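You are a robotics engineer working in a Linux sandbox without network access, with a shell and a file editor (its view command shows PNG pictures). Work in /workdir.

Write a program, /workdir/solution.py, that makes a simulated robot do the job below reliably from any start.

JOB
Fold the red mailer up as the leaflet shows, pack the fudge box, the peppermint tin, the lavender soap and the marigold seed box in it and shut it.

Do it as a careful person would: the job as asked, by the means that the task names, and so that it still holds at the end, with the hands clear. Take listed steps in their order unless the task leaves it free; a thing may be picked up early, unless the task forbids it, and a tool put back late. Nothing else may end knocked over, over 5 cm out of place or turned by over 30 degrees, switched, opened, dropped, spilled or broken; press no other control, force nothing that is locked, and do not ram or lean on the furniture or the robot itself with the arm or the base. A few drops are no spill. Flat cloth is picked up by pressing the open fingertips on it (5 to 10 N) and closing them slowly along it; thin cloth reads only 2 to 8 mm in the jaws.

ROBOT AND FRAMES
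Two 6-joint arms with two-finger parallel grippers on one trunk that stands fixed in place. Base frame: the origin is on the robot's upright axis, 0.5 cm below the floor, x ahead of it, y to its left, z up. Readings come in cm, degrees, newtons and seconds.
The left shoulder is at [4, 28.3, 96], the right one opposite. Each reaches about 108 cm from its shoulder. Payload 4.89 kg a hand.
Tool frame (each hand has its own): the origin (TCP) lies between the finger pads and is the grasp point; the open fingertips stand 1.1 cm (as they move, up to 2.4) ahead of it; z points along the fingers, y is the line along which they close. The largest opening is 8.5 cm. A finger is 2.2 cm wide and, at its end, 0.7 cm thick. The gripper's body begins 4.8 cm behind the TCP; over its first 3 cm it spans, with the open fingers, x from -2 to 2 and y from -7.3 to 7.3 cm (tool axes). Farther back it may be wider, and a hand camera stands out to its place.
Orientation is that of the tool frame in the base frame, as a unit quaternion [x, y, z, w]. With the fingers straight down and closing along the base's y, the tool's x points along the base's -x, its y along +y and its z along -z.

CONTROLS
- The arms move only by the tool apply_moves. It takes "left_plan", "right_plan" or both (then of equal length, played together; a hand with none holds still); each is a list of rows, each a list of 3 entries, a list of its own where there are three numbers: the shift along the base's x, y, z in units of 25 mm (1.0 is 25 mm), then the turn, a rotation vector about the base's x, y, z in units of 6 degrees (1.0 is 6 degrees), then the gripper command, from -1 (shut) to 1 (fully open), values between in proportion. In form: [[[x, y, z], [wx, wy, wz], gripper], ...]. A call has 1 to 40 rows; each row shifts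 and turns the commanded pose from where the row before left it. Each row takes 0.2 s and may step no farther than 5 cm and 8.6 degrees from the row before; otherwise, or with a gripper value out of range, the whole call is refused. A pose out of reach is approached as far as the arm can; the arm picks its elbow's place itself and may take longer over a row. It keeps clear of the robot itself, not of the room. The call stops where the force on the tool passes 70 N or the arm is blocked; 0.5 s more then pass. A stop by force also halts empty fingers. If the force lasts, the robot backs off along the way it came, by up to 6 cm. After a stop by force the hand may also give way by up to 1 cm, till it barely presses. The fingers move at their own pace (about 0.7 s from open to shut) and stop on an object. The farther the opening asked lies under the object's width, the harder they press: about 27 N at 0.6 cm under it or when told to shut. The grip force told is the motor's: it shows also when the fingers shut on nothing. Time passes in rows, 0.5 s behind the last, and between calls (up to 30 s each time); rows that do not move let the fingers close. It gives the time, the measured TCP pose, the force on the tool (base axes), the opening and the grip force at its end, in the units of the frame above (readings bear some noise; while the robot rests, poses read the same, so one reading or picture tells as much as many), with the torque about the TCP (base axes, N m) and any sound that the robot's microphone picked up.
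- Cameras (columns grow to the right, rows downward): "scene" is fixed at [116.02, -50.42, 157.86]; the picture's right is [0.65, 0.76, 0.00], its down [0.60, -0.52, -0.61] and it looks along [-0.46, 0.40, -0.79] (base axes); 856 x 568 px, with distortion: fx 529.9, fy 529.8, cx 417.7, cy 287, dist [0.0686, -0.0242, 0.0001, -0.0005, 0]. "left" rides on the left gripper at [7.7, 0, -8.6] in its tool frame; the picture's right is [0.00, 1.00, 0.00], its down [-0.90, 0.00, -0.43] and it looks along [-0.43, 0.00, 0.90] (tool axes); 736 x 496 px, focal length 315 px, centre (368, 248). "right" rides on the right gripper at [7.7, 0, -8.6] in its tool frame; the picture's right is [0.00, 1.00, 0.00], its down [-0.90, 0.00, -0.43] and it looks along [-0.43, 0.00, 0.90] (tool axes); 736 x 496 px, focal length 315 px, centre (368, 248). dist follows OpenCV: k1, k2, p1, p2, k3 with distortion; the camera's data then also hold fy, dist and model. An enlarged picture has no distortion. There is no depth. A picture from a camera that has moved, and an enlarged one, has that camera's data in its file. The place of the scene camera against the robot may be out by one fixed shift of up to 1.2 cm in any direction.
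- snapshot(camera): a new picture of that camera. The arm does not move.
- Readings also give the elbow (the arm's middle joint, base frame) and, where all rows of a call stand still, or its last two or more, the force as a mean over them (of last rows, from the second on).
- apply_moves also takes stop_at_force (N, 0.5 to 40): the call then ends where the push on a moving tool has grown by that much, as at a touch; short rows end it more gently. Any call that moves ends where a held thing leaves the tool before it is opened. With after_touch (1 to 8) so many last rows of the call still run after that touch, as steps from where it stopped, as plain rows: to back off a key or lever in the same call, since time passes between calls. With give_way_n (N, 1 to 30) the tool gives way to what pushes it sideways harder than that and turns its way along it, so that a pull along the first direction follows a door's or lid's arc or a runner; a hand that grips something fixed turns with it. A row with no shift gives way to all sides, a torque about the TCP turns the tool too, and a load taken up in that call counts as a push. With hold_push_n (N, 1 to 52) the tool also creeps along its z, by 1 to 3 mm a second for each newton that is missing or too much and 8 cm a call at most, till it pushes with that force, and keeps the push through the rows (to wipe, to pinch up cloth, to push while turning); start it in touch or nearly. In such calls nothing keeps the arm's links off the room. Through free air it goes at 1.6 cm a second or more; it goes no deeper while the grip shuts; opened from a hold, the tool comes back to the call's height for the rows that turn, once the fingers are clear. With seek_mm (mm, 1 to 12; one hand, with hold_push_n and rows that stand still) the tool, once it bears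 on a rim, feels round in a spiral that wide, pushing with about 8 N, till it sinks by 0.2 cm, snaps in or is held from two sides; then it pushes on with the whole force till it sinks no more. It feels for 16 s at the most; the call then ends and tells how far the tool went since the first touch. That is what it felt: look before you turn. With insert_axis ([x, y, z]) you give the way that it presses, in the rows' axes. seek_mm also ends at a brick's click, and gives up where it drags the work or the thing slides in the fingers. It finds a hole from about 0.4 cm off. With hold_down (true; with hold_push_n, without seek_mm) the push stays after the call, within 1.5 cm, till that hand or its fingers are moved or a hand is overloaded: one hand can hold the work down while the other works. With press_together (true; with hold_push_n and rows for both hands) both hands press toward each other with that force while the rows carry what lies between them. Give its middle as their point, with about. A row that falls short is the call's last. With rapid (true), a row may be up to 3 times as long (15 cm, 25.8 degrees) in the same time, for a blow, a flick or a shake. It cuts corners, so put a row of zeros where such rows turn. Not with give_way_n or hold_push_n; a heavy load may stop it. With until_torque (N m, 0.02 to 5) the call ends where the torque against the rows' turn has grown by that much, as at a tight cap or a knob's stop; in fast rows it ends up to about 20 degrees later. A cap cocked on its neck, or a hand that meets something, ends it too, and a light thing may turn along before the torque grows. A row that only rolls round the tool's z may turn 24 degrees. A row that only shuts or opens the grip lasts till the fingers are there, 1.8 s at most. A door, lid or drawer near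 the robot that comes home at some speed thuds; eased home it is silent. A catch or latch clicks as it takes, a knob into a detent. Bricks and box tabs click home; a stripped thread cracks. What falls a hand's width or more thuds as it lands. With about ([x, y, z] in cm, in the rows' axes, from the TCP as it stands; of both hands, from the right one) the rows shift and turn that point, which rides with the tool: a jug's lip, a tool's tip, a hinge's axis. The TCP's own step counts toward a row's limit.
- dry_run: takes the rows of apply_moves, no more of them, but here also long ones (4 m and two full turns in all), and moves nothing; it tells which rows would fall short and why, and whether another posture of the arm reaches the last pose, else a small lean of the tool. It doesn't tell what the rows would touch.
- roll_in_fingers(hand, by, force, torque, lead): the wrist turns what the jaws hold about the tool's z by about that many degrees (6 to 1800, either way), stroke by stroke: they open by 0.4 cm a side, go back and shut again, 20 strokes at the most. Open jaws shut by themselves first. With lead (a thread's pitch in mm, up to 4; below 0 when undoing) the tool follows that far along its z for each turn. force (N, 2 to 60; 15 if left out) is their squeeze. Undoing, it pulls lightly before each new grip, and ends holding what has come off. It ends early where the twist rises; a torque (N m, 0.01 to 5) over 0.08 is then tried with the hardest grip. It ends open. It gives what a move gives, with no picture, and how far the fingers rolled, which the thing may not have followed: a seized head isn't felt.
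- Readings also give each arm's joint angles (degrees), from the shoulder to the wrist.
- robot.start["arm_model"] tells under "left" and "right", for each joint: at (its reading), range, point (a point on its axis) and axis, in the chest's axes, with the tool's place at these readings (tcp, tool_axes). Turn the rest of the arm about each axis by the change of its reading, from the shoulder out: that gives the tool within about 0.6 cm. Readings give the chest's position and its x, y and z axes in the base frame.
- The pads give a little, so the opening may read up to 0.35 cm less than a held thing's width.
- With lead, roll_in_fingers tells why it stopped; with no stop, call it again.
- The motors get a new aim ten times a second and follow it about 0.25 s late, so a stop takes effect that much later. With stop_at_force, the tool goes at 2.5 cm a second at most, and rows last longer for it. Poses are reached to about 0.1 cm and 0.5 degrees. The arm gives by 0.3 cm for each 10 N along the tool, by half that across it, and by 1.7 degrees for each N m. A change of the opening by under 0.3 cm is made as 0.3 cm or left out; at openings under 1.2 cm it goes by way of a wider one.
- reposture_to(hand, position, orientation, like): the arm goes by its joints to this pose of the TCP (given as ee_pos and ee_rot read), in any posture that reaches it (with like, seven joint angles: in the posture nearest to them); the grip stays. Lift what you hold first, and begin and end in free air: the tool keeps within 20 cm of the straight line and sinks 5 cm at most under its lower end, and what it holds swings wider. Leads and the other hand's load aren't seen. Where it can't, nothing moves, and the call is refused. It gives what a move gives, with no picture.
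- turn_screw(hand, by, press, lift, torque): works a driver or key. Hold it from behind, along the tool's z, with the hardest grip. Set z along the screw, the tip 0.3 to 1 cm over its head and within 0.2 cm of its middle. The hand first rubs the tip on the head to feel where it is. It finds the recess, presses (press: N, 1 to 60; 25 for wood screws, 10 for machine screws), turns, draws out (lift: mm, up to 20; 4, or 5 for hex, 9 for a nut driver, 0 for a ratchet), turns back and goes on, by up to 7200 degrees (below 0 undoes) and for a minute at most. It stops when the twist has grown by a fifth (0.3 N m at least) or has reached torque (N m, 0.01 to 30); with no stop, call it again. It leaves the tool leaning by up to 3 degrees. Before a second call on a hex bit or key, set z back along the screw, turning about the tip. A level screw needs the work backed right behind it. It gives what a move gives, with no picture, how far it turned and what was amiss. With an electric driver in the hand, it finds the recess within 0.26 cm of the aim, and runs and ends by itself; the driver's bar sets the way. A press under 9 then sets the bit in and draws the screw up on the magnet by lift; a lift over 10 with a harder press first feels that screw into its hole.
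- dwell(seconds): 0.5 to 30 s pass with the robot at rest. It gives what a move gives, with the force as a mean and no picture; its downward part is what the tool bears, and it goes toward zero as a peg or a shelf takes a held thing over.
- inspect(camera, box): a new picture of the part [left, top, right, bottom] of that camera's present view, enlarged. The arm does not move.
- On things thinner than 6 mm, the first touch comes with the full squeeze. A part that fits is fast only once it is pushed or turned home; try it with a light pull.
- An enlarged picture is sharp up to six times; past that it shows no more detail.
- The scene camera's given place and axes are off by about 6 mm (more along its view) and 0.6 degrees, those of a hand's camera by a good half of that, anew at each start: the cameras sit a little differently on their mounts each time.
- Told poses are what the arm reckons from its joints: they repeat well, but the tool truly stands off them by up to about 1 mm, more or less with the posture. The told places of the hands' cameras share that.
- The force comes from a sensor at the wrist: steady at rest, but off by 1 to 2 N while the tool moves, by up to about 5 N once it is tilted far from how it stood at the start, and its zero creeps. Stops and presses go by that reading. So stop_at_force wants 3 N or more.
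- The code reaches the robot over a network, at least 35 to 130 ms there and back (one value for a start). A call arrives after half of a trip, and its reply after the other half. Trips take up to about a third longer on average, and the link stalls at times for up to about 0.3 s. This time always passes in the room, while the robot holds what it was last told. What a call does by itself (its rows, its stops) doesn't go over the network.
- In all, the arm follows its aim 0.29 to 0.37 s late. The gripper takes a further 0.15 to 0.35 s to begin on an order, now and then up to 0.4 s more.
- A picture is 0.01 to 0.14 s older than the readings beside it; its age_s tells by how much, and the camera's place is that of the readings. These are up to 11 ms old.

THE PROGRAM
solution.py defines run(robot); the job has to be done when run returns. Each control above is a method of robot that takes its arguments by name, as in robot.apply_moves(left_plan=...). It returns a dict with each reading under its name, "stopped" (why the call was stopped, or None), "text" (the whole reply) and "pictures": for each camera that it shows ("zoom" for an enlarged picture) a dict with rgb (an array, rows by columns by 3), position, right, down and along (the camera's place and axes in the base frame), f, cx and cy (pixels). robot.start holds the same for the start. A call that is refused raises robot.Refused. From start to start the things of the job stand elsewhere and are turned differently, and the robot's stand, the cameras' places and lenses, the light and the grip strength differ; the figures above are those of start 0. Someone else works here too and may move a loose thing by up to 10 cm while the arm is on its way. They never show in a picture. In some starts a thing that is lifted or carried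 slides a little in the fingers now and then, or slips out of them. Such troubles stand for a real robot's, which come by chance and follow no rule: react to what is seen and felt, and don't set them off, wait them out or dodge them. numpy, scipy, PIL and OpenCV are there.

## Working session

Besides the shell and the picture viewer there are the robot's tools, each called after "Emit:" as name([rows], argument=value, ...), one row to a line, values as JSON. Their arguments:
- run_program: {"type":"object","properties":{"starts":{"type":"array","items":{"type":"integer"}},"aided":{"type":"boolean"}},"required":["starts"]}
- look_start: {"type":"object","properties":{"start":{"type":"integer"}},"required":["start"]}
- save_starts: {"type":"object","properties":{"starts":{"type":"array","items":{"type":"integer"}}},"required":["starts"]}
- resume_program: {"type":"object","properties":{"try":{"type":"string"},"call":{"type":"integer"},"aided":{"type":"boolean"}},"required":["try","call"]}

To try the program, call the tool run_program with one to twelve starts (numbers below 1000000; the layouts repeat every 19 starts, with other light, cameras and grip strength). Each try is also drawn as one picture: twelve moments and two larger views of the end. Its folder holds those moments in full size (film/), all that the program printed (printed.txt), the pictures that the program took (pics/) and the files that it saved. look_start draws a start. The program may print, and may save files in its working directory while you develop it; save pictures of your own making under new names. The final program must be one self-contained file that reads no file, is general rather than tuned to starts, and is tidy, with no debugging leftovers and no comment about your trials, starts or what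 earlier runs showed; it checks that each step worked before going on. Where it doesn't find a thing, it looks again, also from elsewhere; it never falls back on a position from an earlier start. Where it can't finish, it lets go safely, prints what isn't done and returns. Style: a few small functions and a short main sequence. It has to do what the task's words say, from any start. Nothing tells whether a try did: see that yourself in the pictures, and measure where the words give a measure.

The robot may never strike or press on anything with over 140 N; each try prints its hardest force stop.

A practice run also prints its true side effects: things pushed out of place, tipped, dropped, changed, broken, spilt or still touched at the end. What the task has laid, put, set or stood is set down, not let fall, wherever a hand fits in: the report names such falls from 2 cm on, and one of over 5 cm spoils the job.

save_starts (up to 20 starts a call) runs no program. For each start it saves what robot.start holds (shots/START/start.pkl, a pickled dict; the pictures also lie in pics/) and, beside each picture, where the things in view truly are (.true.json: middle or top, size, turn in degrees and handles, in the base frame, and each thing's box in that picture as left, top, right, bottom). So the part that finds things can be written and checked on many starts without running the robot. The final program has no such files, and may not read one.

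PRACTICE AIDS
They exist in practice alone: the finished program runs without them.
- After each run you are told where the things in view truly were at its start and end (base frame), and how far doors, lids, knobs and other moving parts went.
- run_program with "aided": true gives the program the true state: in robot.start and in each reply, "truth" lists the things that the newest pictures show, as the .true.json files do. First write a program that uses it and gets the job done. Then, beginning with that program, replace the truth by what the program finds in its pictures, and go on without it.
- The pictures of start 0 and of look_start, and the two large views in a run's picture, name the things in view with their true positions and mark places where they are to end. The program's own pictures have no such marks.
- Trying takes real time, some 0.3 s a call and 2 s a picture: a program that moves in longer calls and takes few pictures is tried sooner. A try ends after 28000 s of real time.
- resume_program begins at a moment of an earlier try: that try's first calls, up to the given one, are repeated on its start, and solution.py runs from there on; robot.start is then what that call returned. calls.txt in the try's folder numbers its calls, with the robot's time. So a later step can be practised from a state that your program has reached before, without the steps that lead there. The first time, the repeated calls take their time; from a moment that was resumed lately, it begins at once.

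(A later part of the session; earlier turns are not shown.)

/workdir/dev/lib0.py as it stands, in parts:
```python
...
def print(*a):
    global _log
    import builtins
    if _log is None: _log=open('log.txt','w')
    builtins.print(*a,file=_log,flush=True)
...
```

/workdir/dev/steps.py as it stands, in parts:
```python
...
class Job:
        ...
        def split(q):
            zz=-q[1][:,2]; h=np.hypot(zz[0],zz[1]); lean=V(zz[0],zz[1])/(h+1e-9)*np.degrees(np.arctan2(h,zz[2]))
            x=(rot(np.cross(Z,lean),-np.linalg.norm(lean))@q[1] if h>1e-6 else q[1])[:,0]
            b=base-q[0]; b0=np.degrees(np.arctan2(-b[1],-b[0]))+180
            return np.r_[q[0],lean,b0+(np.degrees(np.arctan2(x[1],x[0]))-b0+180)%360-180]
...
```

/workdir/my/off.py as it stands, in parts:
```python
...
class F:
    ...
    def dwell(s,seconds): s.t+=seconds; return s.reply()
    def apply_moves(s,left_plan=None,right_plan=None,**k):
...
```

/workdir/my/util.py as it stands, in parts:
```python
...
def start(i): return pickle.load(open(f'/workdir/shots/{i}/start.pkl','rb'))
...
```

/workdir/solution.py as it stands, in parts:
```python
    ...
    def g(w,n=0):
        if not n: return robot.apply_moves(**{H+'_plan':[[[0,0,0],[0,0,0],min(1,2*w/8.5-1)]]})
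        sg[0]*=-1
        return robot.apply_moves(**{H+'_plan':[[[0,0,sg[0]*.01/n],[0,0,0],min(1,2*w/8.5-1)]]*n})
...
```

```bash
cd /workdir && cat > my/sw.py <<'EOF'
"""sw.py RUN START FROM TO: widths and grip forces in squeeze"""
import sys,re
r,s,a,b=sys.argv[1:]; last=None
for l in open(f'runs/{int(r):03d}_start{s}/trace.txt'):
    n=int(l.split()[0])
    if int(a)<=n<=int(b):
        x=[f"{w}/{g or 0}" for w,g in re.findall(r' w([\d.]+)(?: g(\d+))?',l) if float(w)<8.3]
        if x!=last: print(n,*x,end='; ')
        last=x
print()
EOF
python3 my/sw.py 58 32 625 720; python3 my/sw.py 58 35 570 601; grep -n crack runs/056_start28/log.txt runs/054_start12/log.txt; python3 my/sw.py 56 28 30 70; grep "sight.*marig" runs/058_start32/log.txt runs/058_start35/log.txt; head -12 runs/058_start35/trace.txt | cut -c1-170
```

```text
625 6.52/0; 626; 627 6.44/0; 629; 630 6.33/0; 632; 633 6.23/0; 635; 636 6.12/0; 638; 639 6.12/0; 641; 642 6.04/0; 643 6.04/1; 644 6.04/0; 645 6.04/1; 647; 648 5.87/0; 651; 652 5.83/0; 654; 655 5.72/0; 657; 658 5.64/0; 660; 661 5.64/0; 663; 664 5.53/0; 666; 667 5.43/0; 669; 670 5.32/0; 672; 679 7.92/0; 680 5.72/0; 682 7.92/0; 683 5.64/0; 685 7.92/0; 686 5.53/0; 688 7.92/0; 689 5.53/0; 691 7.92/0; 692 5.43/0; 694 7.92/0; 695 5.36/0; 697 7.85/0; 698 5.32/2; 699 5.28/2; 700 5.28/1; 702 5.28/2; 703 7.88/0; 704 5.17/0; 705 5.11/0; 707 7.85/0; 708 5.04/0; 710 7.85/0; 711 5.04/0; 713 7.85/0; 714 4.96/0; 716 7.85/0; 717 4.85/0; 719 7.85/0; 720 4.77/0; 
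570 4.11/0; 572 6.32/0; 573 4.11/0; 575 6.32/0; 576 4.03/0; 578 6.32/0; 579 3.93/0; 581 6.32/0; 582 3.85/0; 584 6.32/0; 585 3.72/0; 587 6.32/0; 588 3.72/0; 590 6.32/0; 591 3.64/1; 596 6.37/0; 597 3.43/6; 599 3.43/5; 601 3.43/6; 
runs/056_start28/log.txt:14:   36 front_stage/push_blank/clear_zone/move_aside/pick_up/squeeze heard: crack
runs/054_start12/log.txt:13:   24 front_stage/push_blank/clear_zone/move_aside/pick_up/squeeze heard: crack
30 4.25/0; 35 6.73/0; 36 4.03/0; 42 6.73/0; 43 3.84/0; 48 6.73/0; 49 3.63/0; 50 3.63/1; 52 3.63/0; 53 3.63/1; 54 6.76/0; 55 3.56/9; 61 4.59/0; 64; 66 0.0/34; 68 0.0/38 0.0/34; 
runs/058_start32/log.txt:  sight p6 marig True [97.1 -0.6] 81 e[ 7. -1.] 0 ds[-0.2 -0.   0.1] tilt0
runs/058_start32/log.txt:  sight p131 marig True [97.6  0.2] 80 e[-1.  3.] 1 ds[-0.1 -0.2  0.1] tilt0
runs/058_start32/log.txt:  sight p132 marig True [97.7  0.2] 259 e[ 2. -2.] 1 ds[-0.8 -0.1  0.1] tilt0
runs/058_start32/log.txt:  sight p133 marig True [97.8  0.2] 258 e[ 2. -2.] 1 ds[-1.5 -0.2  0.1] tilt0
runs/058_start32/log.txt:  sight p134 marig False [84.   7.1] -24 e[-0. -2.] 0 ds[-1.5 -0.2  0.1] tilt0
runs/058_start32/log.txt:  sight p137 marig True [84.   6.9] 246 e[ 0. -1.] 90 ds[-2.  -0.2  0.1] tilt0
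runs/058_start32/log.txt:  sight p138 marig False [84.   6.9] 246 e[ 0. -1.] 90 ds[-2.  -0.2  0.1] tilt0
runs/058_start32/log.txt:  sight p141 marig True [84.   6.9] 246 e[ 0. -1.] 90 ds[-2.  -0.2  0.1] tilt0
runs/058_start32/log.txt:  sight p142 marig False [84.   6.9] 246 e[ 0. -1.] 90 ds[-2.  -0.2  0.1] tilt0
runs/058_start32/log.txt:  sight p145 marig True [84.   6.9] 246 e[ 0. -1.] 90 ds[-2. -0.  0.] tilt0
runs/058_start32/log.txt:  sight p146 marig False [84.   6.9] 246 e[ 0. -1.] 90 ds[-2. -0.  0.] tilt0
runs/058_start32/log.txt:  sight p149 marig True [84.   6.9] 246 e[ 0. -1.] 90 ds[-2.  -0.2  0.1] tilt0
runs/058_start32/log.txt:  sight p150 marig False [84.   6.9] 246 e[ 0. -1.] 90 ds[-2.  -0.2  0.1] tilt0
runs/058_start32/log.txt:  sight p153 marig True [84.   6.8] 246 e[-0. -1.] 90 ds[-2.  0. -0.] tilt0
runs/058_start32/log.txt:  sight p154 marig False [84.   6.8] 246 e[-0. -1.] 90 ds[-2.  0. -0.] tilt0
runs/058_start32/log.txt:  sight p157 marig True [84.   6.8] 246 e[-0. -1.] -90 ds[-1.9 -0.  -0. ] tilt0
runs/058_start32/log.txt:  sight p158 marig False [84.   6.8] 246 e[-0. -1.] -90 ds[-1.9 -0.  -0. ] tilt0
runs/058_start32/log.txt:  sight p161 marig True [84.   6.8] 246 e[-0. -1.] 90 ds[-2.  0. -0.] tilt0
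runs/058_start32/log.txt:  sight p162 marig False [84.   6.8] 246 e[-0. -1.] 90 ds[-2.  0. -0.] tilt0
runs/058_start32/log.txt:  sight p165 marig True [84.   6.8] 246 e[-0. -1.] 90 ds[-2.  0. -0.] tilt0
runs/058_start32/log.txt:  sight p166 marig False [84.   6.8] 246 e[-0. -1.] 90 ds[-2.  0. -0.] tilt0
runs/058_start32/log.txt:  sight p169 marig True [84.   6.8] 246 e[-0. -1.] 90 ds[-2.  0. -0.] tilt0
runs/058_start32/log.txt:  sight p170 marig False [84.   6.8] 246 e[-0. -1.] 90 ds[-2.  0. -0.] tilt0
runs/058_start32/log.txt:  sight p173 marig True [84.   6.8] 246 e[-0. -1.] 90 ds[-2.  0. -0.] tilt0
runs/058_start32/log.txt:  sight p174 marig False [84.   6.8] 246 e[-0. -1.] 90 ds[-2.  0. -0.] tilt0
runs/058_start32/log.txt:  sight p177 marig True [84.   6.8] 246 e[-0. -1.] 90 ds[-2.  0. -0.] tilt0
runs/058_start32/log.txt:  sight p178 marig False [84.   6.8] 246 e[-0. -1.] 90 ds[-2.  0. -0.] tilt0
runs/058_start32/log.txt:  sight p181 marig True [84.   6.9] 246 e[ 0. -1.] 90 ds[-2. -0.  0.] tilt0
runs/058_start32/log.txt:  sight p182 marig False [84.   6.9] 246 e[ 0. -1.] 90 ds[-2. -0.  0.] tilt0
runs/058_start32/log.txt:  sight p185 marig True [84.   6.9] 246 e[ 0. -1.] 90 ds[-2.  -0.1 -0. ] tilt0
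runs/058_start32/log.txt:  sight p186 marig False [84.   6.9] 246 e[ 0. -1.] 90 ds[-2.  -0.1 -0. ] tilt0
runs/058_start32/log.txt:  sight p189 marig True [84.   6.9] 246 e[ 0. -1.] 90 ds[-2. -0.  0.] tilt0
runs/058_start32/log.txt:  sight p190 marig False [84.   6.9] 246 e[ 0. -1.] 90 ds[-2. -0.  0.] tilt0
runs/058_start32/log.txt:  sight p193 marig True [84.   6.9] 246 e[ 0. -1.] 90 ds[-2. -0.  0.] tilt0
runs/058_start32/log.txt:  sight p194 marig False [84.   6.9] 246 e[ 0. -1.] 90 ds[-2. -0.  0.] tilt0
runs/058_start32/log.txt:  sight p197 marig True [84.   6.9] 247 e[-0. -1.] 89 ds[-2.  0.  0.] tilt0
runs/058_start32/log.txt:  sight p198 marig False [84.   6.9] 247 e[-0. -1.] 89 ds[-2.  0.  0.] tilt0
runs/058_start32/log.txt:  sight p201 marig True [84.   6.9] 247 e[-0. -1.] 89 ds[-2.  0.  0.] tilt0
runs/058_start32/log.txt:  sight p202 marig False [84.   6.9] 247 e[-0. -1.] 89 ds[-2.  0.  0.] tilt0
runs/058_start32/log.txt:  sight p205 marig True [84.   6.9] 246 e[-0. -1.] -90 ds[-2. -0. -0.] tilt0
runs/058_start32/log.txt:  sight p206 marig False [84.   6.9] 246 e[-0. -1.] -90 ds[-2. -0. -0.] tilt0
runs/058_start32/log.txt:  sight p209 marig True [84.   6.8] 246 e[-0. -1.] 90 ds[-2.  0. -0.] tilt0
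runs/058_start32/log.txt:  sight p210 marig False [84.   6.8] 246 e[-0. -1.] 90 ds[-2.  0. -0.] tilt0
runs/058_start32/log.txt:  sight p213 marig True [84.   6.8] 246 e[-0. -1.] 90 ds[-2.  0. -0.] tilt0
runs/058_start32/log.txt:  sight p214 marig False [84.   6.8] 246 e[-0. -1.] 90 ds[-2.  0. -0.] tilt0
runs/058_start32/log.txt:  sight p217 marig True [84.   6.8] 246 e[-0. -1.] 90 ds[-2.  0. -0.] tilt0
runs/058_start32/log.txt:  sight p218 marig False [84.   6.8] 246 e[-0. -1.] 90 ds[-2.  0. -0.] tilt0
runs/058_start32/log.txt:  sight p221 marig True [84.   6.9] 246 e[-0. -1.] -90 ds[-1.9 -0.  -0. ] tilt0
runs/058_start32/log.txt:  sight p222 marig False [84.   6.9] 246 e[-0. -1.] -90 ds[-1.9 -0.  -0. ] tilt0
runs/058_start32/log.txt:  sight p225 marig True [84.   6.8] 246 e[-0. -1.] 90 ds[-2.  0. -0.] tilt0
runs/058_start32/log.txt:  sight p226 marig False [84.   6.8] 246 e[-0. -1.] 90 ds[-2.  0. -0.] tilt0
runs/058_start32/log.txt:  sight p229 marig True [84.   6.8] 246 e[-0. -1.] 90 ds[-2.  0. -0.] tilt0
runs/058_start32/log.txt:  sight p230 marig False [84.   6.8] 246 e[-0. -1.] 90 ds[-2.  0. -0.] tilt0
runs/058_start32/log.txt:  sight p233 marig True [84.   6.8] 246 e[-0. -1.] 90 ds[-2.  0. -0.] tilt0
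runs/058_start32/log.txt:  sight p234 marig False [84.   6.8] 246 e[-0. -1.] 90 ds[-2.  0. -0.] tilt0
runs/058_start32/log.txt:  sight p237 marig True [84.   6.8] 246 e[-0. -1.] 90 ds[-2.   0.  -0.1] tilt0
runs/058_start32/log.txt:  sight p238 marig False [84.   6.8] 246 e[-0. -1.] 90 ds[-2.   0.  -0.1] tilt0
runs/058_start32/log.txt:  sight p241 marig True [84.   6.8] 246 e[-0. -1.] -90 ds[-1.9 -0.  -0. ] tilt0
runs/058_start32/log.txt:  sight p242 marig False [84.   6.8] 246 e[-0. -1.] -90 ds[-1.9 -0.  -0. ] tilt0
runs/058_start32/log.txt:  sight p245 marig True [84.   6.8] 246 e[-0. -1.] 90 ds[-2.  0. -0.] tilt0
runs/058_start32/log.txt:  sight p246 marig False [84.   6.8] 246 e[-0. -1.] 90 ds[-2.  0. -0.] tilt0
runs/058_start32/log.txt:  sight p249 marig True [84.   6.9] 246 e[ 0. -1.] 90 ds[-2. -0.  0.] tilt0
runs/058_start32/log.txt:  sight p250 marig False [84.   6.9] 246 e[ 0. -1.] 90 ds[-2. -0.  0.] tilt0
runs/058_start32/log.txt:  sight p253 marig True [84.   6.8] 246 e[-0. -1.] 90 ds[-2.  0. -0.] tilt0
runs/058_start32/log.txt:  sight p254 marig False [84.   6.8] 246 e[-0. -1.] 90 ds[-2.  0. -0.] tilt0
runs/058_start32/log.txt:  sight p257 marig True [84.   6.8] 246 e[-0. -1.] 90 ds[-2.  0. -0.] tilt0
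runs/058_start32/log.txt:  sight p258 marig False [84.   6.8] 246 e[-0. -1.] 90 ds[-2.  0. -0.] tilt0
runs/058_start32/log.txt:  sight p261 marig True [84.   6.8] 246 e[-0. -1.] 90 ds[-2.   0.  -0.1] tilt0
runs/058_start32/log.txt:  sight p262 marig False [84.   6.8] 246 e[-0. -1.] 90 ds[-2.   0.  -0.1] tilt0
runs/058_start32/log.txt:  sight p265 marig True [84.   6.8] 246 e[-0. -1.] 90 ds[-2.  0. -0.] tilt0
runs/058_start32/log.txt:  sight p266 marig False [84.   6.8] 246 e[-0. -1.] 90 ds[-2.  0. -0.] tilt0
runs/058_start32/log.txt:  sight p269 marig True [84.   6.8] 246 e[-0. -1.] -90 ds[-1.9 -0.  -0. ] tilt0
runs/058_start32/log.txt:  sight p270 marig False [84.   6.8] 246 e[-0. -1.] -90 ds[-1.9 -0.  -0. ] tilt0
runs/058_start32/log.txt:  sight p273 marig True [84.   6.8] 246 e[-0. -1.] 90 ds[-2.  0. -0.] tilt0
runs/058_start32/log.txt:  sight p274 marig False [84.   6.8] 246 e[-0. -1.] 90 ds[-2.  0. -0.] tilt0
runs/058_start32/log.txt:  sight p277 marig True [84.   6.8] 246 e[-0. -1.] -90 ds[-2. -0. -0.] tilt0
runs/058_start32/log.txt:  sight p278 marig False [84.   6.8] 246 e[-0. -1.] -90 ds[-2. -0. -0.] tilt0
runs/058_start32/log.txt:  sight p281 marig True [84.   6.9] 246 e[ 0. -1.] 90 ds[-2. -0.  0.] tilt0
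runs/058_start35/log.txt:  sight p6 marig True [93.1 -4.1] 214 e[-5. -0.] 2 ds[ 0. -0. -0.] tilt0
runs/058_start35/log.txt:  sight p25 marig True [93.6 -3.8] 216 e[ 1. -0.] -0 ds[-0.2 -0.  -0. ] tilt0
runs/058_start35/log.txt:  sight p108 marig True [ 93.9 -16.9] 15 e[-2. -0.] -0 ds[-0.1 -0.2 -0. ] tilt0
1 survey/look_around/rest/travel l[ 52.   44.  114.1] F[0 0 0] w8.53 r[ 53.6 -37.   98.5] F[0 0 0] w8.53  
2 survey/look_around/rest/travel/wait/wait l[ 52.   44.  114.1] F[0 0 0] w8.53 r[ 53.6 -37.   98.5] F[ 0 -1  0] w8.53  
3 survey/look_around/rest/travel l[ 52.   44.  114.1] F[0 0 0] w8.53 r[ 52. -44. 114.] F[ 0  0 -1] w8.53  
4 survey/look_around/rest/travel/wait/wait l[ 52.   44.  114.1] F[0 0 0] w8.53 r[ 52. -44. 114.] F[-1  0 -1] w8.53  
8 survey/feel_table/travel l[-10.9  52.2  41. ] F[0 0 0] w8.53 r[ 0.  -0.  10.7] F[ 0 -1  1] w0.0 g50 e[3 0 8] -0 
9 survey/feel_table/travel/wait/wait l[-10.9  52.2  41. ] F[0 0 0] w8.53 r[ 0.  -0.  10.7] F[ 0 -1  1] w0.0 g51 e[3 0 8] -0 
13 survey/feel_table l[-10.8  52.2  41. ] F[0 0 0] w8.53 r[-0.  -0.   4.2] F[ 0 -1  0] w0.0 g51 e[ 3 -1  8] -0 
14 survey/feel_table l[-10.8  52.2  41. ] F[0 0 0] w8.53 r[ 0.  -0.   3.4] F[-1 -1  2] w0.0 g53 e[ 3 -1  8] -0 
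15 survey/feel_table l[-10.8  52.2  40.3] F[0 0 0] w8.53 r[-0.  -0.   7.6] F[-2 -1  0] w0.0 g50 e[ 3 -1  1] -0 
16 rest/travel l[-10.8  52.2  40.3] F[0 0 0] w8.53 r[-14.6 -35.8  40.3] F[0 0 0] w8.53 e[ 3 -1  1] -0 
17 rest/travel/wait/wait l[-10.8  52.2  40.3] F[0 0 0] w8.53 r[-14.5 -35.7  40.3] F[ 0  0 -1] w8.53 e[ 3 -1  1] -0 
18 front_stage/calibrate/travel l[-10.8  52.2  40.3] F[0 0 0] w8.53 r[-9.2  5.8 19.5] F[ 0 -1  0] w0.0 g51 e[ 3 -1  1] -0 
```

```bash
cd /workdir && cat > solution.py <<'EOF'
import numpy as np
def run(robot):
    H='right'
    def g(w): return robot.apply_moves(**{H+'_plan':[[[0,0,0],[0,0,0],min(1,2*w/8.5-1)]]})
    for name,up in (('wide',lambda w:6.7),('+.6',lambda w:w+.6)):
        out=[]
        for w in np.arange(4.40,3.99,-.01):
            g(up(w)); g(w); out.append(round(100*(robot.dwell(seconds=.5)[H+'_gripper_width']-w)))
        print(name,*out)
    for d in (.3,.35,.4,.45,.5):
        g(7); print(d,*[round(100*(g(w) and robot.dwell(seconds=.5)[H+'_gripper_width']-w)) for w in np.arange(6,3,-d)])
    for d in (.05,.1,.15,.2):
        g(7); print(d,*[round(100*(g(w) and robot.dwell(seconds=.5)[H+'_gripper_width']-w)) for w in 5-d*np.arange(12)])
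EOF
```

```text
(no output)
```

Emit:
run_program(starts=[28], aided=true)

```text
start 28: the program ran to its end; ended at 552 s after 437 calls; force stops 0; side effects: none; picture: runs/063_start28/film.png
truly, at the start (base frame, cm): red mailer middle [70.5, -40.2, 74.7], turned -123.0 degrees; fudge box middle [79.7, 3.7, 75.6], turned 54.0 degrees; red mailer inside top [70.8, -40.4, 74.8], turned -123.0 degrees; peppermint tin middle [75.8, -5.4, 75.5], turned -6.0 degrees; lavender soap middle [73.3, -66.4, 75.5], turned -54.0 degrees; marigold seed box middle [71.6, -81.5, 75.4], turned -171.0 degrees; red mailer right front ear middle [56.9, -45.1, 74.7], turned to -0.0 degrees (shut 90.0, open 0.0); red mailer right inner wall middle [59.8, -56.4, 74.7], turned to 0.0 degrees (shut 90.0, open 0.0); red mailer right wall top middle [61.7, -53.6, 74.7], turned to 0.0 degrees (shut 90.0, open 0.0); red mailer right outer wall middle [63.6, -50.7, 74.7], turned to -0.0 degrees (shut 90.0, open 0.0); red mailer front wall middle [63.1, -35.4, 74.7], turned to 0.0 degrees (shut 90.0, open 0.0); red mailer left front ear middle [69.5, -25.9, 74.7], turned to -0.0 degrees (shut 90.0, open 0.0); red mailer right back ear middle [71.4, -54.6, 74.7], turned to 0.0 degrees (shut 90.0, open 0.0)
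truly, at the end (base frame, cm): red mailer middle [70.5, -40.2, 74.7], turned -123.0 degrees; fudge box middle [79.7, 3.7, 75.6], turned 54.0 degrees; red mailer inside top [70.8, -40.4, 74.8], turned -123.0 degrees; peppermint tin middle [75.8, -5.4, 75.5], turned -6.0 degrees; lavender soap middle [73.3, -66.4, 75.5], turned -54.0 degrees; marigold seed box middle [71.6, -81.5, 75.4], turned -171.0 degrees; red mailer right front ear middle [56.9, -45.1, 74.7], turned to -0.0 degrees (shut 90.0, open 0.0); red mailer right inner wall middle [59.8, -56.4, 74.7], turned to 0.0 degrees (shut 90.0, open 0.0); red mailer right wall top middle [61.7, -53.6, 74.7], turned to 0.0 degrees (shut 90.0, open 0.0); red mailer right outer wall middle [63.6, -50.7, 74.7], turned to -0.0 degrees (shut 90.0, open 0.0); red mailer front wall middle [63.1, -35.4, 74.7], turned to 0.0 degrees (shut 90.0, open 0.0); red mailer left front ear middle [69.5, -25.9, 74.7], turned to -0.0 degrees (shut 90.0, open 0.0); red mailer right back ear middle [71.4, -54.6, 74.7], turned to 0.0 degrees (shut 90.0, open 0.0)
truly, parts that move: red mailer right front ear turns from 90 (shut) to 0 (open) degrees: -0 at the start, -0 to -0 on the way, -0 at the end; red mailer right inner wall turns from 90 (shut) to 0 (open) degrees: 0 at the start, 0 to 0 on the way, 0 at the end; red mailer right wall top turns from 90 (shut) to 0 (open) degrees: 0 at the start, 0 to 0 on the way, 0 at the end; red mailer right outer wall turns from 90 (shut) to 0 (open) degrees: -0 at the start, -0 to -0 on the way, -0 at the end; red mailer front wall turns from 90 (shut) to 0 (open) degrees: 0 at the start, 0 to 0 on the way, 0 at the end; red mailer left front ear turns from 90 (shut) to 0 (open) degrees: -0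 at the start, -0 to -0 on the way, -0 at the end; red mailer right back ear turns from 90 (shut) to 0 (open) degrees: 0 at the start, 0 to 0 on the way, 0 at the end
wide 3 4 5 -6 -5 -4 -3 -2 -1 0 1 2 3 4 -1 0 1 2 3 4 5 6 7 8 -4 -3 -2 -1 0 1 2 3 4 5 6 -2 -1 0 1 2 3 4
+.6 3 4 5 6 7 -4 -3 -2 -1 0 1 2 3 4 -1 0 1 2 3 4 5 6 7 8 -4 -3 -2 -1 0 1 2 3 4 5 6 -5 -4 -3 -2 -1 0 1
0.3 1 4 -1 2 4 3 5 1 3 2
0.35 4 -1 3 -2 5 0 1 -2 5
0.4 4 4 4 4 3 3 3 5
0.45 4 -3 2 0 5 -3 5
0.5 4 5 5 6 3 6
0.05 5 10 15 20 -3 2 7 12 17 -12 -7 -2
0.1 5 15 -3 7 17 -7 3 13 -5 5 15 -6
0.15 5 20 7 -12 3 -10 5 -11 4 -9 6 -10
0.2 5 -3 17 3 -5 15 4 -4 16 -4 16 -4
```

```bash
cd /workdir && cat > solution.py <<'EOF'
import numpy as np
def run(robot):
    H='right' if robot.start['right_ee_pos'][2]<90 else 'left'
    wide=robot.start[H+'_gripper_width']; w=min(wide-2.6,5.9)+.7
    def g(w): return robot.apply_moves(**{H+'_plan':[[[0,0,0],[0,0,0],min(1,2*w/8.5-1)]]})
    def s(r): return f"{r[H+'_gripper_width']:.2f}"+('C' if 'crack' in r['text'] else '')+('S' if r['stopped'] else '')
    n=0
    while n<7 and w>2:
        g(wide); r=g(w); R=[robot.dwell(seconds=.5) for _ in range(4)]; F=np.mean([x[H+'_grasp_force'] for x in R])
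        print(f'{w:.2f}>{s(r)},{s(R[-1])}/{F:.1f}',end='  ')
        n+=n>0 or F>.4
        w=(w if n else min(R[-1][H+'_gripper_width']+.015,w+.03))-.1
EOF
```

```text
(no output)
```

Emit:
resume_program(try="056_start28", call=35)

```text
start 28: the program ran to its end; ended at 169 s after 84 calls; force stops 0; side effects: gift fudge broken; gift fudge is still touched; picture: runs/064_start28/film.png
truly, at the start (base frame, cm): red mailer middle [70.5, -40.2, 74.7], turned -123.0 degrees; fudge box middle [79.7, 3.7, 75.6], turned 54.0 degrees; red mailer inside top [70.8, -40.4, 74.8], turned -123.0 degrees; peppermint tin middle [75.8, -5.4, 75.5], turned -6.0 degrees; lavender soap middle [73.3, -66.4, 75.5], turned -54.0 degrees; marigold seed box middle [71.6, -81.5, 75.4], turned -171.0 degrees; red mailer right front ear middle [56.9, -45.1, 74.7], turned to -0.0 degrees (shut 90.0, open 0.0); red mailer right inner wall middle [59.8, -56.4, 74.7], turned to 0.0 degrees (shut 90.0, open 0.0); red mailer right wall top middle [61.7, -53.6, 74.7], turned to 0.0 degrees (shut 90.0, open 0.0); red mailer right outer wall middle [63.6, -50.7, 74.7], turned to -0.0 degrees (shut 90.0, open 0.0); red mailer front wall middle [63.1, -35.4, 74.7], turned to 0.0 degrees (shut 90.0, open 0.0); red mailer left front ear middle [69.5, -25.9, 74.7], turned to -0.0 degrees (shut 90.0, open 0.0); red mailer right back ear middle [71.4, -54.6, 74.7], turned to 0.0 degrees (shut 90.0, open 0.0)
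truly, at the end (base frame, cm): red mailer middle [70.5, -40.2, 74.7], turned -123.0 degrees; fudge box middle [79.5, 4.0, 75.6], turned 53.0 degrees; red mailer inside top [70.8, -40.4, 74.8], turned -123.0 degrees; peppermint tin middle [75.8, -5.4, 75.5], turned -6.0 degrees; lavender soap middle [73.3, -66.4, 75.5], turned -54.0 degrees; marigold seed box middle [71.6, -81.5, 75.4], turned -171.0 degrees; red mailer left inner wall middle [81.1, -24.0, 74.7], turned to 0.0 degrees (shut 90.0, open 0.0); red mailer left wall top middle [79.2, -26.9, 74.7], turned to 0.0 degrees (shut 90.0, open 0.0); red mailer left front ear middle [69.5, -25.9, 74.7], turned to -0.0 degrees (shut 90.0, open 0.0); red mailer left outer wall middle [77.3, -29.8, 74.7], turned to -0.0 degrees (shut 90.0, open 0.0); red mailer left back ear middle [84.0, -35.4, 74.7], turned to 0.0 degrees (shut 90.0, open 0.0); red mailer front wall middle [63.1, -35.4, 74.7], turned to 0.0 degrees (shut 90.0, open 0.0)
truly, parts that move: red mailer right front ear turns from 90 (shut) to 0 (open) degrees: -0 at the start, -0 to -0 on the way, -0 at the end; red mailer right inner wall turns from 90 (shut) to 0 (open) degrees: 0 at the start, 0 to 0 on the way, 0 at the end; red mailer right wall top turns from 90 (shut) to 0 (open) degrees: 0 at the start, 0 to 0 on the way, 0 at the end; red mailer right outer wall turns from 90 (shut) to 0 (open) degrees: -0 at the start, -0 to -0 on the way, -0 at the end; red mailer front wall turns from 90 (shut) to 0 (open) degrees: 0 at the start, 0 to 0 on the way, 0 at the end; red mailer left front ear turns from 90 (shut) to 0 (open) degrees: -0 at the start, -0 to -0 on the way, -0 at the end; red mailer right back ear turns from 90 (shut) to 0 (open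) degrees: 0 at the start, 0 to 0 on the way, 0 at the end; red mailer left inner wall turns from 90 (shut) to 0 (open) degrees: 0 at the start, 0 to 0 on the way, 0 at the end
4.83>4.84,4.84/0.1  4.75>4.71,4.71/0.0  4.62>4.65,4.65/0.1  4.56>4.53,4.53/0.1  4.45>4.43,4.43/0.1  4.34>4.31,4.31/0.1  4.22>4.25,4.25/0.0  4.16>4.19,4.19/2.0  4.06>4.03CS,4.03/0.0  3.96>3.91,3.91/0.1  3.86>3.84,3.84/0.1  3.76>3.72,3.72/0.1  3.66>3.69,3.69/1.1  3.56>3.63,3.63/2.8
```

Emit:
resume_program(try="058_start35", call=596)

```text
start 35: the program ran to its end; ended at 1243 s after 90 calls; force stops 0; side effects: gift seeds broken; gift seeds is still touched; picture: runs/065_start35/film.png
truly, at the start (base frame, cm): red mailer middle [65.3, -7.8, 74.0], turned 2.0 degrees; fudge box middle [36.1, -20.1, 74.8], turned -16.0 degrees; red mailer inside top [65.3, -7.4, 74.1], turned 2.0 degrees; peppermint tin middle [43.9, 4.2, 74.7], turned 127.0 degrees; lavender soap middle [105.0, -12.7, 74.8], turned -98.0 degrees; marigold seed box middle [93.5, -3.8, 74.8], turned -144.0 degrees; mailer leaflet middle [69.7, 32.5, 87.1], turned -2.0 degrees; red mailer left front ear middle [54.2, -17.0, 74.0], turned to -0.0 degrees (shut 90.0, open 0.0); red mailer tuck flap middle [64.2, 17.9, 74.0], turned to -0.0 degrees (shut 90.0, open 0.0); red mailer front wall middle [65.7, -16.6, 74.0], turned to 0.0 degrees (shut 90.0, open 0.0); red mailer lid middle [64.6, 9.6, 74.0], turned to -0.0 degrees (shut 90.0, open 0.0); red mailer right lid wing middle [75.1, 10.1, 74.0], turned to 0.0 degrees (shut 90.0, open 0.0); red mailer left outer wall middle [52.8, -8.4, 74.0], turned to -0.0 degrees (shut 90.0, open 0.0); red mailer left wall top middle [49.3, -8.5, 74.0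], turned to 0.0 degrees (shut 90.0, open 0.0); red mailer left inner wall middle [45.9, -8.7, 74.0], turned to 0.0 degrees (shut 90.0, open 0.0); red mailer left lid wing middle [54.0, 9.2, 74.0], turned to 0.0 degrees (shut 90.0, open 0.0)
truly, at the end (base frame, cm): red mailer middle [55.7, -5.6, 74.0], turned -52.0 degrees; red mailer inside top [56.0, -5.4, 74.1], turned -52.0 degrees; lavender soap middle [58.0, -8.0, 75.1], turned -142.0 degrees; marigold seed box middle [93.8, -16.9, 74.8], turned -165.0 degrees; red mailer right back ear middle [63.7, -10.8, 77.0], turned to 89.5 degrees (shut 90.0, open 0.0); red mailer right lid wing middle [63.5, -10.1, 85.8], turned to 86.5 degrees (shut 90.0, open 0.0); green cup lid middle [124.4, -10.8, 74.5], turned 0.0 degrees; red mailer right outer wall middle [61.4, -13.0, 77.2], turned to 89.6 degrees (shut 90.0, open 0.0); red mailer right wall top middle [61.2, -12.7, 80.3], turned to 92.5 degrees (shut 90.0, open 0.0); red mailer right inner wall middle [61.0, -12.4, 77.2], turned to 86.9 degrees (shut 90.0, open 0.0); red mailer right front ear middle [58.7, -14.7, 77.0], turned to 89.5 degrees (shut 90.0, open 0.0); fine blue sponge middle [124.4, -0.8, 75.1], turned 0.0 degrees; red mailer back wall middle [60.2, -2.1, 77.1], turned to 89.7 degrees (shut 90.0, open 0.0); red mailer lid middle [60.2, -2.1, 85.8], turned to 0.4 degrees (shut 90.0, open 0.0); mailer leaflet middle [69.7, 32.5, 87.1], turned -2.0 degrees; red mailer tuck flap middle [58.6, -3.3, 93.2], turned to 45.0 degrees (shut 90.0, open 0.0)
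truly, parts that move: red mailer left front ear turns from 90 (shut) to 0 (open) degrees: -0 at the start, -59.6 to 158.3 on the way, 89.5 at the end; red mailer tuck flap turns from 90 (shut) to 0 (open) degrees: -0 at the start, -0 to 81.2 on the way, 45 at the end; red mailer front wall turns from 90 (shut) to 0 (open) degrees: 0 at the start, 0 to 155.3 on the way, 89.8 at the end; red mailer lid turns from 90 (shut) to 0 (open) degrees: -0 at the start, -14.3 to 8.6 on the way, 0.4 at the end; red mailer right lid wing turns from 90 (shut) to 0 (open) degrees: 0 at the start, 0 to 151.5 on the way, 86.5 at the end; red mailer left outer wall turns from 90 (shut) to 0 (open) degrees: -0 at the start, -0 to 90.3 on the way, 89.6 at the end; red mailer left wall top turns from 90 (shut) to 0 (open) degrees: 0 at the start, 0 to 98.2 on the way, 93.4 at the end; red mailer left inner wall turns from 90 (shut) to 0 (open) degrees: 0 at the start, 0 to 110.1 on the way, 85.9 at the end
4.47>4.45,4.45/0.1  4.37>4.37,4.37/0.1  4.29>4.24,4.24/0.1  4.16>4.16,4.16/0.1  4.08>4.03,4.03/0.1  3.94>3.95,3.95/0.1  3.87>3.85,3.85/0.0  3.77>3.77,3.77/0.0  3.69>3.69,3.69/1.1  3.58>3.64,3.64/2.0  3.48>3.59,3.59/3.7  3.38>3.48,3.48/5.4  3.28>3.41C,3.41/5.6  3.18>3.28,3.28/6.3  3.08>3.20,3.20/6.7
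```

```bash
cd /workdir && cat > solution.py <<'EOF'
import numpy as np
def run(robot):
    H='right' if robot.start['right_ee_pos'][2]<90 else 'left'
    def g(w): return robot.apply_moves(**{H+'_plan':[[[0,0,0],[0,0,0],min(1,2*w/8.5-1)]]})
    def s(r): return f"{r[H+'_gripper_width']:.2f}/{r[H+'_grasp_force']:.0f}"+('C' if 'crack' in r['text'] else '')+('S' if r['stopped'] else '')
    for w in np.arange(4.3,3.8,-.04):
        out=[]
        for _ in range(5):
            g(w+.33); out.append(s(g(w))); robot.dwell(seconds=.5)
        print(f'{w:.2f}>',*out)
EOF
```

```text
(no output)
```

Emit:
resume_program(try="056_start28", call=35)

```text
start 28: the program ran to its end; ended at 352 s after 195 calls; force stops 0; side effects: gift fudge broken; picture: runs/066_start28/film.png
truly, at the start (base frame, cm): red mailer middle [70.5, -40.2, 74.7], turned -123.0 degrees; fudge box middle [79.7, 3.7, 75.6], turned 54.0 degrees; red mailer inside top [70.8, -40.4, 74.8], turned -123.0 degrees; peppermint tin middle [75.8, -5.4, 75.5], turned -6.0 degrees; lavender soap middle [73.3, -66.4, 75.5], turned -54.0 degrees; marigold seed box middle [71.6, -81.5, 75.4], turned -171.0 degrees; red mailer right front ear middle [56.9, -45.1, 74.7], turned to -0.0 degrees (shut 90.0, open 0.0); red mailer right inner wall middle [59.8, -56.4, 74.7], turned to 0.0 degrees (shut 90.0, open 0.0); red mailer right wall top middle [61.7, -53.6, 74.7], turned to 0.0 degrees (shut 90.0, open 0.0); red mailer right outer wall middle [63.6, -50.7, 74.7], turned to -0.0 degrees (shut 90.0, open 0.0); red mailer front wall middle [63.1, -35.4, 74.7], turned to 0.0 degrees (shut 90.0, open 0.0); red mailer left front ear middle [69.5, -25.9, 74.7], turned to -0.0 degrees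 (shut 90.0, open 0.0); red mailer right back ear middle [71.4, -54.6, 74.7], turned to 0.0 degrees (shut 90.0, open 0.0)
truly, at the end (base frame, cm): red mailer middle [70.5, -40.2, 74.7], turned -123.0 degrees; fudge box middle [79.5, 4.0, 75.6], turned 53.0 degrees; red mailer inside top [70.8, -40.4, 74.8], turned -123.0 degrees; peppermint tin middle [75.8, -5.4, 75.5], turned -6.0 degrees; lavender soap middle [73.3, -66.4, 75.5], turned -54.0 degrees; marigold seed box middle [71.6, -81.5, 75.4], turned -171.0 degrees; red mailer left inner wall middle [81.1, -24.0, 74.7], turned to 0.0 degrees (shut 90.0, open 0.0); red mailer left wall top middle [79.2, -26.9, 74.7], turned to 0.0 degrees (shut 90.0, open 0.0); red mailer left front ear middle [69.5, -25.9, 74.7], turned to -0.0 degrees (shut 90.0, open 0.0); red mailer left outer wall middle [77.3, -29.8, 74.7], turned to -0.0 degrees (shut 90.0, open 0.0); red mailer left back ear middle [84.0, -35.4, 74.7], turned to 0.0 degrees (shut 90.0, open 0.0); red mailer front wall middle [63.1, -35.4, 74.7], turned to 0.0 degrees (shut 90.0, open 0.0)
truly, parts that move: red mailer right front ear turns from 90 (shut) to 0 (open) degrees: -0 at the start, -0 to -0 on the way, -0 at the end; red mailer right inner wall turns from 90 (shut) to 0 (open) degrees: 0 at the start, 0 to 0 on the way, 0 at the end; red mailer right wall top turns from 90 (shut) to 0 (open) degrees: 0 at the start, 0 to 0 on the way, 0 at the end; red mailer right outer wall turns from 90 (shut) to 0 (open) degrees: -0 at the start, -0 to -0 on the way, -0 at the end; red mailer front wall turns from 90 (shut) to 0 (open) degrees: 0 at the start, 0 to 0 on the way, 0 at the end; red mailer left front ear turns from 90 (shut) to 0 (open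) degrees: -0 at the start, -0 to -0 on the way, -0 at the end; red mailer right back ear turns from 90 (shut) to 0 (open) degrees: 0 at the start, 0 to 0 on the way, 0 at the end; red mailer left inner wall turns from 90 (shut) to 0 (open) degrees: 0 at the start, 0 to 0 on the way, 0 at the end
4.30> 4.31/0 4.31/0 4.31/0 4.31/0 4.31/0
4.26> 4.25/0 4.25/0 4.25/0 4.25/0 4.25/0
4.22> 4.25/0 4.25/0 4.25/0 4.25/0 4.25/0
4.18> 4.25/0 4.25/0 4.25/0 4.25/0 4.25/0
4.14> 4.19/2 4.19/1 4.19/1 4.15/3 4.19/1
4.10> 4.15/3 4.19/2 4.15/3 4.19/2 4.15/4
4.06> 4.15/4 4.15/4 4.12/1CS 4.09/0 4.09/0
4.02> 4.09/0 4.09/0 4.09/0 4.09/0 4.09/0
3.98> 3.97/0 3.97/0 3.97/0 3.97/0 3.97/0
3.94> 3.97/0 3.97/0 3.97/0 3.97/0 3.97/0
3.90> 3.97/0 3.97/0 3.97/0 3.97/0 3.97/0
3.86> 3.88/0 3.88/0 3.88/0 3.88/0 3.88/0
3.82> 3.88/0 3.88/0 3.88/0 3.88/0 3.88/0
```

```bash
cd /workdir && cat my/ed.py && python3 - <<'EOF'
import sys; sys.path.insert(0,'my')
from ed import *
import inspect
print(inspect.signature(rep), inspect.signature(redef))
EOF
cat my/sum.sh my/lg.sh; cat src/g_poses.py
```

```text
import glob
def rep(a,b,count=1):
    hits=[f for f in sorted(glob.glob('/workdir/src/*.py')) if a in open(f).read()]
    n=sum(open(f).read().count(a) for f in hits)
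    if count and n!=count: print('!! found',n,'of',repr(a[:70])); return
    for f in hits:
        s=open(f).read(); open(f,'w').write(s.replace(a,b))
def redef(name,text):
    """replace a top-level def/class"""
    import re
    for f in sorted(glob.glob('/workdir/src/*.py')):
        s=open(f).read(); m=re.search(rf'^(def|class) {name}\b.*?(?=\n\n\n|\Z)',s,re.S|re.M)
        if m:
            t=text.strip('\n'); open(f,'w').write(s[:m.start()]+t+s[m.end()+(0 if t else 3):]); return
    print('!! no def',name)
(a, b, count=1) (name, text)
for d in /workdir/runs/$(printf %03d $1)_start${2:-*}; do echo "== $(basename $d)"; sed 's/  */ /g; s/\[ /[/g; s/_stage//g; s/hold_at\///; s/stopped in row//; s/the held thing left the tool.*/LEFT/' $d/log.txt | awk '/^#/{st=$1; if (st==last) print; last=st} /MOVED|TROUBLE|PRINT|EXC|END|STOP|inside False/{print st,$0} /heard/&&!/click/{print st,$0}' | sed 's/Not done.*//' | cut -c1-210; done
for d in /workdir/runs/$(printf %03d $1)_start${2:-*}; do echo "== $(basename $d)"; sed 's/  */ /g; s/\[ /[/g; s/_stage//; s/hold_at\///' $d/log.txt; done
# ---------------------------------------------------------------- poses on the mailer

def flat_press(point, camera, lean, w):
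    """The edges of both open fingertips on the flat card."""
    return tip(point + CARD * Z, tool(camera, lean * camera), w, edge=camera)


def floor_press(s):
    return flat_press(vec(-3.5 * s, 3.5), Y, 25, 6)


def back_press(s):
    return flat_press(vec(5 * s, 10.8), s * X, 25, 5)


def side_press(s):
    return flat_press(vec(17.5 * s, 0), s * X, 25, 7.5)


def front_grip(s):
    return tip(vec(4.2 * s, -HALF_DEPTH, 3.6), tool(s * X, 12 * s * X))


def side_grip(s):
    return tip(vec(9 * s, -3, 3.5), tool(-Y, -15 * Y))


def top_press(s, x=8.85, y=-1.8):
    """The open jaws astride the top edge of a finished side wall."""
    return tip(vec(x * s, y, WALL_TOP + 0.05), tool(-Y, 52 * s * X), 1.4, finger=-s * X)


class Flap(NamedTuple):
    """A panel that is pushed up from below at its free edge, by a hand with this camera side and lean."""
    hinge: np.ndarray
    outward: np.ndarray
    length: float
    camera: np.ndarray
    lean: float

    def point(self, angle, radius):
        """A point of the underside when the flap stands at an angle."""
        return self.hinge + CARD / 2 * Z + rot(np.cross(self.outward, Z), angle) @ (radius * self.outward - CARD / 2 * Z)

    def corner(self, point, finger=1, yaw=0.0, roll=0.0, lean=0.0, depth=0.0):
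        """The outer corner of one fingertip at a point, or `depth` past it."""
        along = np.cross(Z, self.outward)
        R = rot(along, lean) @ rot(Z, yaw) @ rot(self.outward, roll) @ tool(self.camera)
        return tip(point + 1.35 * finger * along + depth * R[:, 2], R, 1.3, -self.outward, finger * along, 0.7)

    def push(self, angle, depth=2.0):
        """The fingers behind the flap, overlapping it by `depth`."""
        if angle < 90 - self.lean:
            return self.corner(self.point(angle, self.length), lean=self.lean, depth=depth)
        return self.corner(self.point(angle, self.length - depth), lean=self.lean)


def front_flap(s):
    return Flap(vec(3.5 * s, -HALF_DEPTH), -Y, 6.25, -Y, 25)


def back_flap(s):
    return Flap(vec(3.5 * s, HALF_DEPTH), Y, 22.8, -Y, 12)


def side_flap(s):
    return Flap(vec(HALF_WIDTH * s, 0), s * X, 12.82, s * X, 20)


def floor_tilt(s, angle):
    """Pinching the front wall, with the floor tilted up about the back crease."""
    pose = tip(vec(4.5 * s, -HALF_DEPTH, 3.4), tool(s * X)).swung(vec(0, -HALF_DEPTH, CARD / 2), X, 2 + 0.4 * angle)
    return pose.swung(vec(0, HALF_DEPTH, CARD / 2), -X, angle)


def from_side(s, x, y, z=3.0, turn=0.0):
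    """The shut fingertips at a point, coming low from one side."""
    return tip(vec(s * x, y, z), rot(Z, -s * turn) @ tool(-Y, 50 * s * X))


def ear_push(s, end, angle):
    """The fingertips behind the front (end -1) or back (end +1) ear."""
    radius = np.interp(angle, [-58, -30, 15], [6.1, 4.4, 4])
    turn = np.interp(angle, [0, 135], [0, 30]) if end > 0 else 0
    return from_side(s, 9 + radius * cos(angle), end * (5.83 - radius * sin(angle)), 2.6, turn)


def astride_side(s, x, z, w, lean=0.0):
    """The jaws astride a side wall, with the inner fingertip at x and z."""
    return tip(vec(s * x, -0.3, z), tool(-Y, s * lean * X), w, finger=-s * X)


def beside_wing(s, x, y, z=12.3):
    return tip(vec(s * x, y, z), tool(s * X, 55 * s * X), 5.5)


def wing_push(s, angle, back=7.5):
    """The front finger folds a wing while the other one, at y = back, stays behind the lid."""
    point = vec(s * WING_HINGE, HALF_DEPTH, 12.3) + rot(Z, -s * angle) @ vec(3.7 * s, CARD / 2)
    w = min(back - point[1], 6) if angle > 80 else 5.5
    return tip(point, tool(s * X, 55 * s * X), w, edge=Z, finger=-Y)


def on_lid(angle, radius, lift=0.0):
    """A point on the lid, which stands upright at angle 0 and is shut at 90."""
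    return LID_HINGE + rot(X, angle) @ vec(0, lift, radius)


def tuck_pinch(angle):
    crease = on_lid(0, LID_LENGTH) + 2 * X
    return tip(crease + 2 * Z, tool(X)).swung(crease, X, angle)


def lid_cup(lid, tuck):
    """One finger on the tuck flap and one behind the lid, which hold them at these angles."""
    front = on_lid(lid, LID_LENGTH) + rot(X, lid + tuck) @ vec(0, CARD / 2, 3)
    span = on_lid(lid, LID_LENGTH - 3, CARD / 2) - front
    return tip(front, tool(X, min(20, -bearing(span[1:])) * Y), norm(span), finger=-Y)


def lid_press(lid):
    return tip(on_lid(lid, 8, CARD / 2), tool(X, -20 * Y), 6.5, finger=Y)


# ---------------------------------------------------------------- strokes of the working hand

def pry(hand, flap, squeeze):
    """Lift a flat flap by the friction of one fingertip on its edge, and slip the other one under it."""
    def at_edge(out, z, finger=1, yaw=13, roll=0):
        return flap.corner(flap.point(0, flap.length + out) + z * Z, finger, yaw, roll)

    hand.approach(at_edge(1.2, 6))
    hand.go(at_edge(1, 1))
    lag, force = hand.lag, hand.force
    # Where the flap juts out over the table's edge, nothing is felt and the fingers start lower.
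    for depth in (0.25, 0.55, 0.85):
        hand.go(at_edge(0.8, -depth), step=0.4)
        if (hand.force - force)[2] > 1.5:
            break
    flap = flap._replace(hinge=flap.hinge + ((hand.lag - lag)[2] - depth) * Z)
    hand.go(at_edge(0.8, -0.03), at_edge(-0.4, -0.03), step=0.3)
    flap = flap._replace(hinge=flap.hinge + ((hand.lag - lag) @ flap.outward - 0.4) * flap.outward)
    hand.go(at_edge(-squeeze, -0.03), at_edge(-squeeze, 0.62, roll=14.3), step=0.6, turn=5)
    radius = flap.length - squeeze
    under = [flap.corner(flap.point(np.degrees(np.arcsin(z / radius)), radius), -1, -13 * (1 - part), 14.3 * (1 - part),
                         flap.lean * part, 0.55) for z, part in ((1, 0.3), (1.6, 0.7), (2.2, 1))]
    hand.go(at_edge(-squeeze, 0.62, 1, 0, 14.3), at_edge(-squeeze, -0.03, -1, -13, 14.3), *under, step=0.6, turn=5)
    flap = flap._replace(hinge=flap.hinge * [1, 1, 0])
    hand.go(*(flap.corner(flap.point(angle, radius), lean=flap.lean, depth=0.55)
              for angle in range(10, 46, 5) if radius * sin(angle) > 2.4), step=2.5)
    return flap


def get_under(hand, flap, angle, squeeze=0.3):
    """Bring the fingers under a flap that stands at an angle, and raise it to 45 degrees at least."""
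    if angle < 12:
        return pry(hand, flap, squeeze)
    start = np.clip(angle - 18, 12, 55)
    hand.approach(flap.push(start, 0).shifted(2 * flap.outward))
    hand.go(*(flap.push(each, 1) for each in np.linspace(start, max(start, 45), 4)))
    return flap


def fold_front(hand, angle=0):
    """Fold the front wall so far over that it springs back upright."""
    flap = get_under(hand, front_flap(hand.side), angle)
    hand.go(flap.push(55, 1.2), *(flap.push(each, 1.6) for each in (70, 85, 100, 115, 128, 141)), step=1.5)
    hand.bear(flap.push(154, 1.5))
    hand.go(*(flap.push(each, 1.6) for each in (140, 120, 100, 80, 66)), flap.push(55, -5), step=2)


def fold_back(hand, angle=30, peak=157):
    """Fold the back wall, with the lid as its lever, so far over that it springs back upright."""
    flap = get_under(hand, back_flap(hand.side), angle)
    hand.go(*map(flap.push, range(60, 111, 10)), step=4)
    hand.go(flap.push(120, 5), flap.push(130, 9), flap.push(134, 14), flap.push(136, 17.8), step=3)
    hand.bear(flap.push(peak, 17.8))
    hand.go(flap.push(130, 17), flap.push(115, 9), *map(flap.push, (100, 90, 80, 70)), flap.push(70, -4), step=4)


def fold_ear(hand, end):
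    s = hand.side
    gate, behind = from_side(s, 17, 0), ear_push(s, end, -58)
    hand.approach(gate.raised(2))
    hand.go(behind.shifted(4 * s * X), behind)
    hand.go(*(ear_push(s, end, angle) for angle in (-30, -5, 15, 35, 55, 75, 90, 105, 120, 140)), step=1.6)
    hand.wait(4)
    hand.go(*(ear_push(s, end, angle) for angle in (120, 105, 90, 75, 60, 45)), gate.raised(2), step=2)


def right_back(hand):
    """Nudge the back wall by its lid, from behind and from the front, till it stands just short of upright."""
    s, gate = hand.side, from_side(hand.side, 17, 0, 15)
    hand.approach(gate)
    hand.go(from_side(s, 17, 15.5, 15), from_side(s, 7.3, 15.5, 14))
    hand.go(from_side(s, 7.3, 9, 11.7), from_side(s, 7.3, 5.85, 11.7), step=1.5)
    hand.wait(2)
    hand.go(from_side(s, 7.3, 10, 11.7), from_side(s, 17, 10, 15), gate, from_side(s, 7.3, 1.5, 11.7))
    hand.go(from_side(s, 7.3, 4.85, 11.7), step=0.7)
    hand.go(from_side(s, 7.3, 1.5, 11.7), gate.raised(3))


def raise_side(hand, angle=0):
    """Set a side's foot crease, so that its flap stands slanting."""
    flap = get_under(hand, side_flap(hand.side), angle, 0.22)
    hand.go(flap.push(55, 1), flap.push(65, 1.6), flap.push(75), flap.push(92), step=2)
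    hand.wait(2)
    hand.go(*map(flap.push, (75, 60, 45, 35)), flap.push(35, -3), step=3)


def roll_side(hand, radius=11):
    """Push a side upright, roll its inner half down over the ears and squeeze the two halves together."""
    def behind(angle, reach=radius):
        x, z = HALF_WIDTH + 1.2 + reach * cos(angle), max(CARD / 2 + reach * sin(angle), 4.1)
        return astride_side(s, x, z, 4.3, np.interp(angle, [20, 65], [35, 15]))

    s = hand.side
    hand.approach(behind(22, 15))
    hand.go(behind(20, radius + 0.7), *map(behind, (35, 50, 65, 80, 90)), step=2)
    over = ((8.5, 11, 4.3, 15), (6.8, 9.5, 4, 20), (6.5, 8.2, 3.8, 20), (6.4, 7, 3.8, 15), (6.4, 5, 3.4, 5), (6.4, 1.5, 3.4, 0))
    if hand.go(*(astride_side(s, x, min(z, radius), w, lean) for x, z, w, lean in over), step=0.5, stop_at_force=30):
        raise Trouble("the side's inner half caught on something")
    hand.go(*(astride_side(s, *at) for at in ((6.4, 0.6, 3.4), (7.5, 0.6, 2.1), (8.3, 0.85, 1.25), (9, 0.95, 0))), step=0.3)
    hand.expect(3, patience=20)
    hand.go(astride_side(s, 7.5, 1.5, 3))
    hand.go(astride_side(s, 7.5, 9, 3))


def seat_tabs(hand, x=8.85):
    pose = top_press(hand.side, x, 0)
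    hand.approach(pose.raised(2.5))
    hand.go(pose.raised(-1.3), step=0.7)
    hand.go(pose.raised(1), pose.raised(4), step=0.8)


def fold_wing(hand):
    s = hand.side
    hand.approach(beside_wing(s, 17, 0))
    hand.go(beside_wing(s, 17, 11.5), beside_wing(s, 12, 11.5, 11.4))
    hand.go(*(wing_push(s, angle) for angle in (-15, 0, 20, 45, 70, 90)), step=1.2)
    hand.go(wing_push(s, 110, 7.3), wing_push(s, 125, 6.3), wing_push(s, 155, 5.85), step=0.6)
    hand.wait(3)
    hand.go(wing_push(s, 125, 6.5), wing_push(s, 105, 7.3), wing_push(s, 85), wing_push(s, 60), beside_wing(s, 17, 3),
            step=1.2)


def fold_tuck(hand):
    hand.approach(tuck_pinch(0).backed(5).opened(7))
    hand.go(tuck_pinch(0).opened(7))
    hand.go(tuck_pinch(0))
    hand.go(*map(tuck_pinch, np.linspace(0, 82, 13)))
    hand.wait(3)
    hand.go(*map(tuck_pinch, np.linspace(82, 48, 7)))
    hand.go(tuck_pinch(48).opened(3))
    hand.go(tuck_pinch(48).opened(3).backed(5))


def close_lid(hand, angle=0):
    """Lower the lid with its tuck flap bent in behind the front wall, and press it home."""
    angle = min(angle, 45)
    hand.approach(lid_cup(angle - 8, 40).raised(5))
    hand.go(lid_cup(angle - 8, 40), lid_cup(angle, 52))
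    if hand.go(*(lid_cup(lid, 65) for lid in np.linspace(angle, 50, 6)[1:]), step=0.5, stop_at_force=8):
        raise Trouble("a wing of the lid caught on a wall")
    hand.go(*(lid_cup(51, tuck) for tuck in (75, 85, 95, 105, 115, 122)), step=0.7, turn=4)
    hand.go(lid_cup(61, 120), lid_cup(68, 113), step=0.7, turn=4)
    hand.go(lid_press(70), lid_press(70), turn=4)
    if hand.go(lid_press(78), lid_press(86), step=0.5, stop_at_force=18):
        raise Trouble("the tuck flap caught on the front wall")
    hand.go(lid_press(94), step=0.5)
    hand.wait(3)
    hand.go(lid_press(90).raised(1), step=0.3)
    hand.go(lid_press(90).raised(10))


class Rehearsal:
    """Stands in for a hand, and notes the poses of strokes without moving."""
    lag = force = np.zeros(3)

    def __init__(self, side, *strokes):
        self.side, self.poses = side, []
        for stroke in strokes:
            stroke(self)

    def go(self, *path, **_):
        self.poses += path

    approach = bear = go

    def wait(self, *_, **__):
        pass

    expect = wait
```

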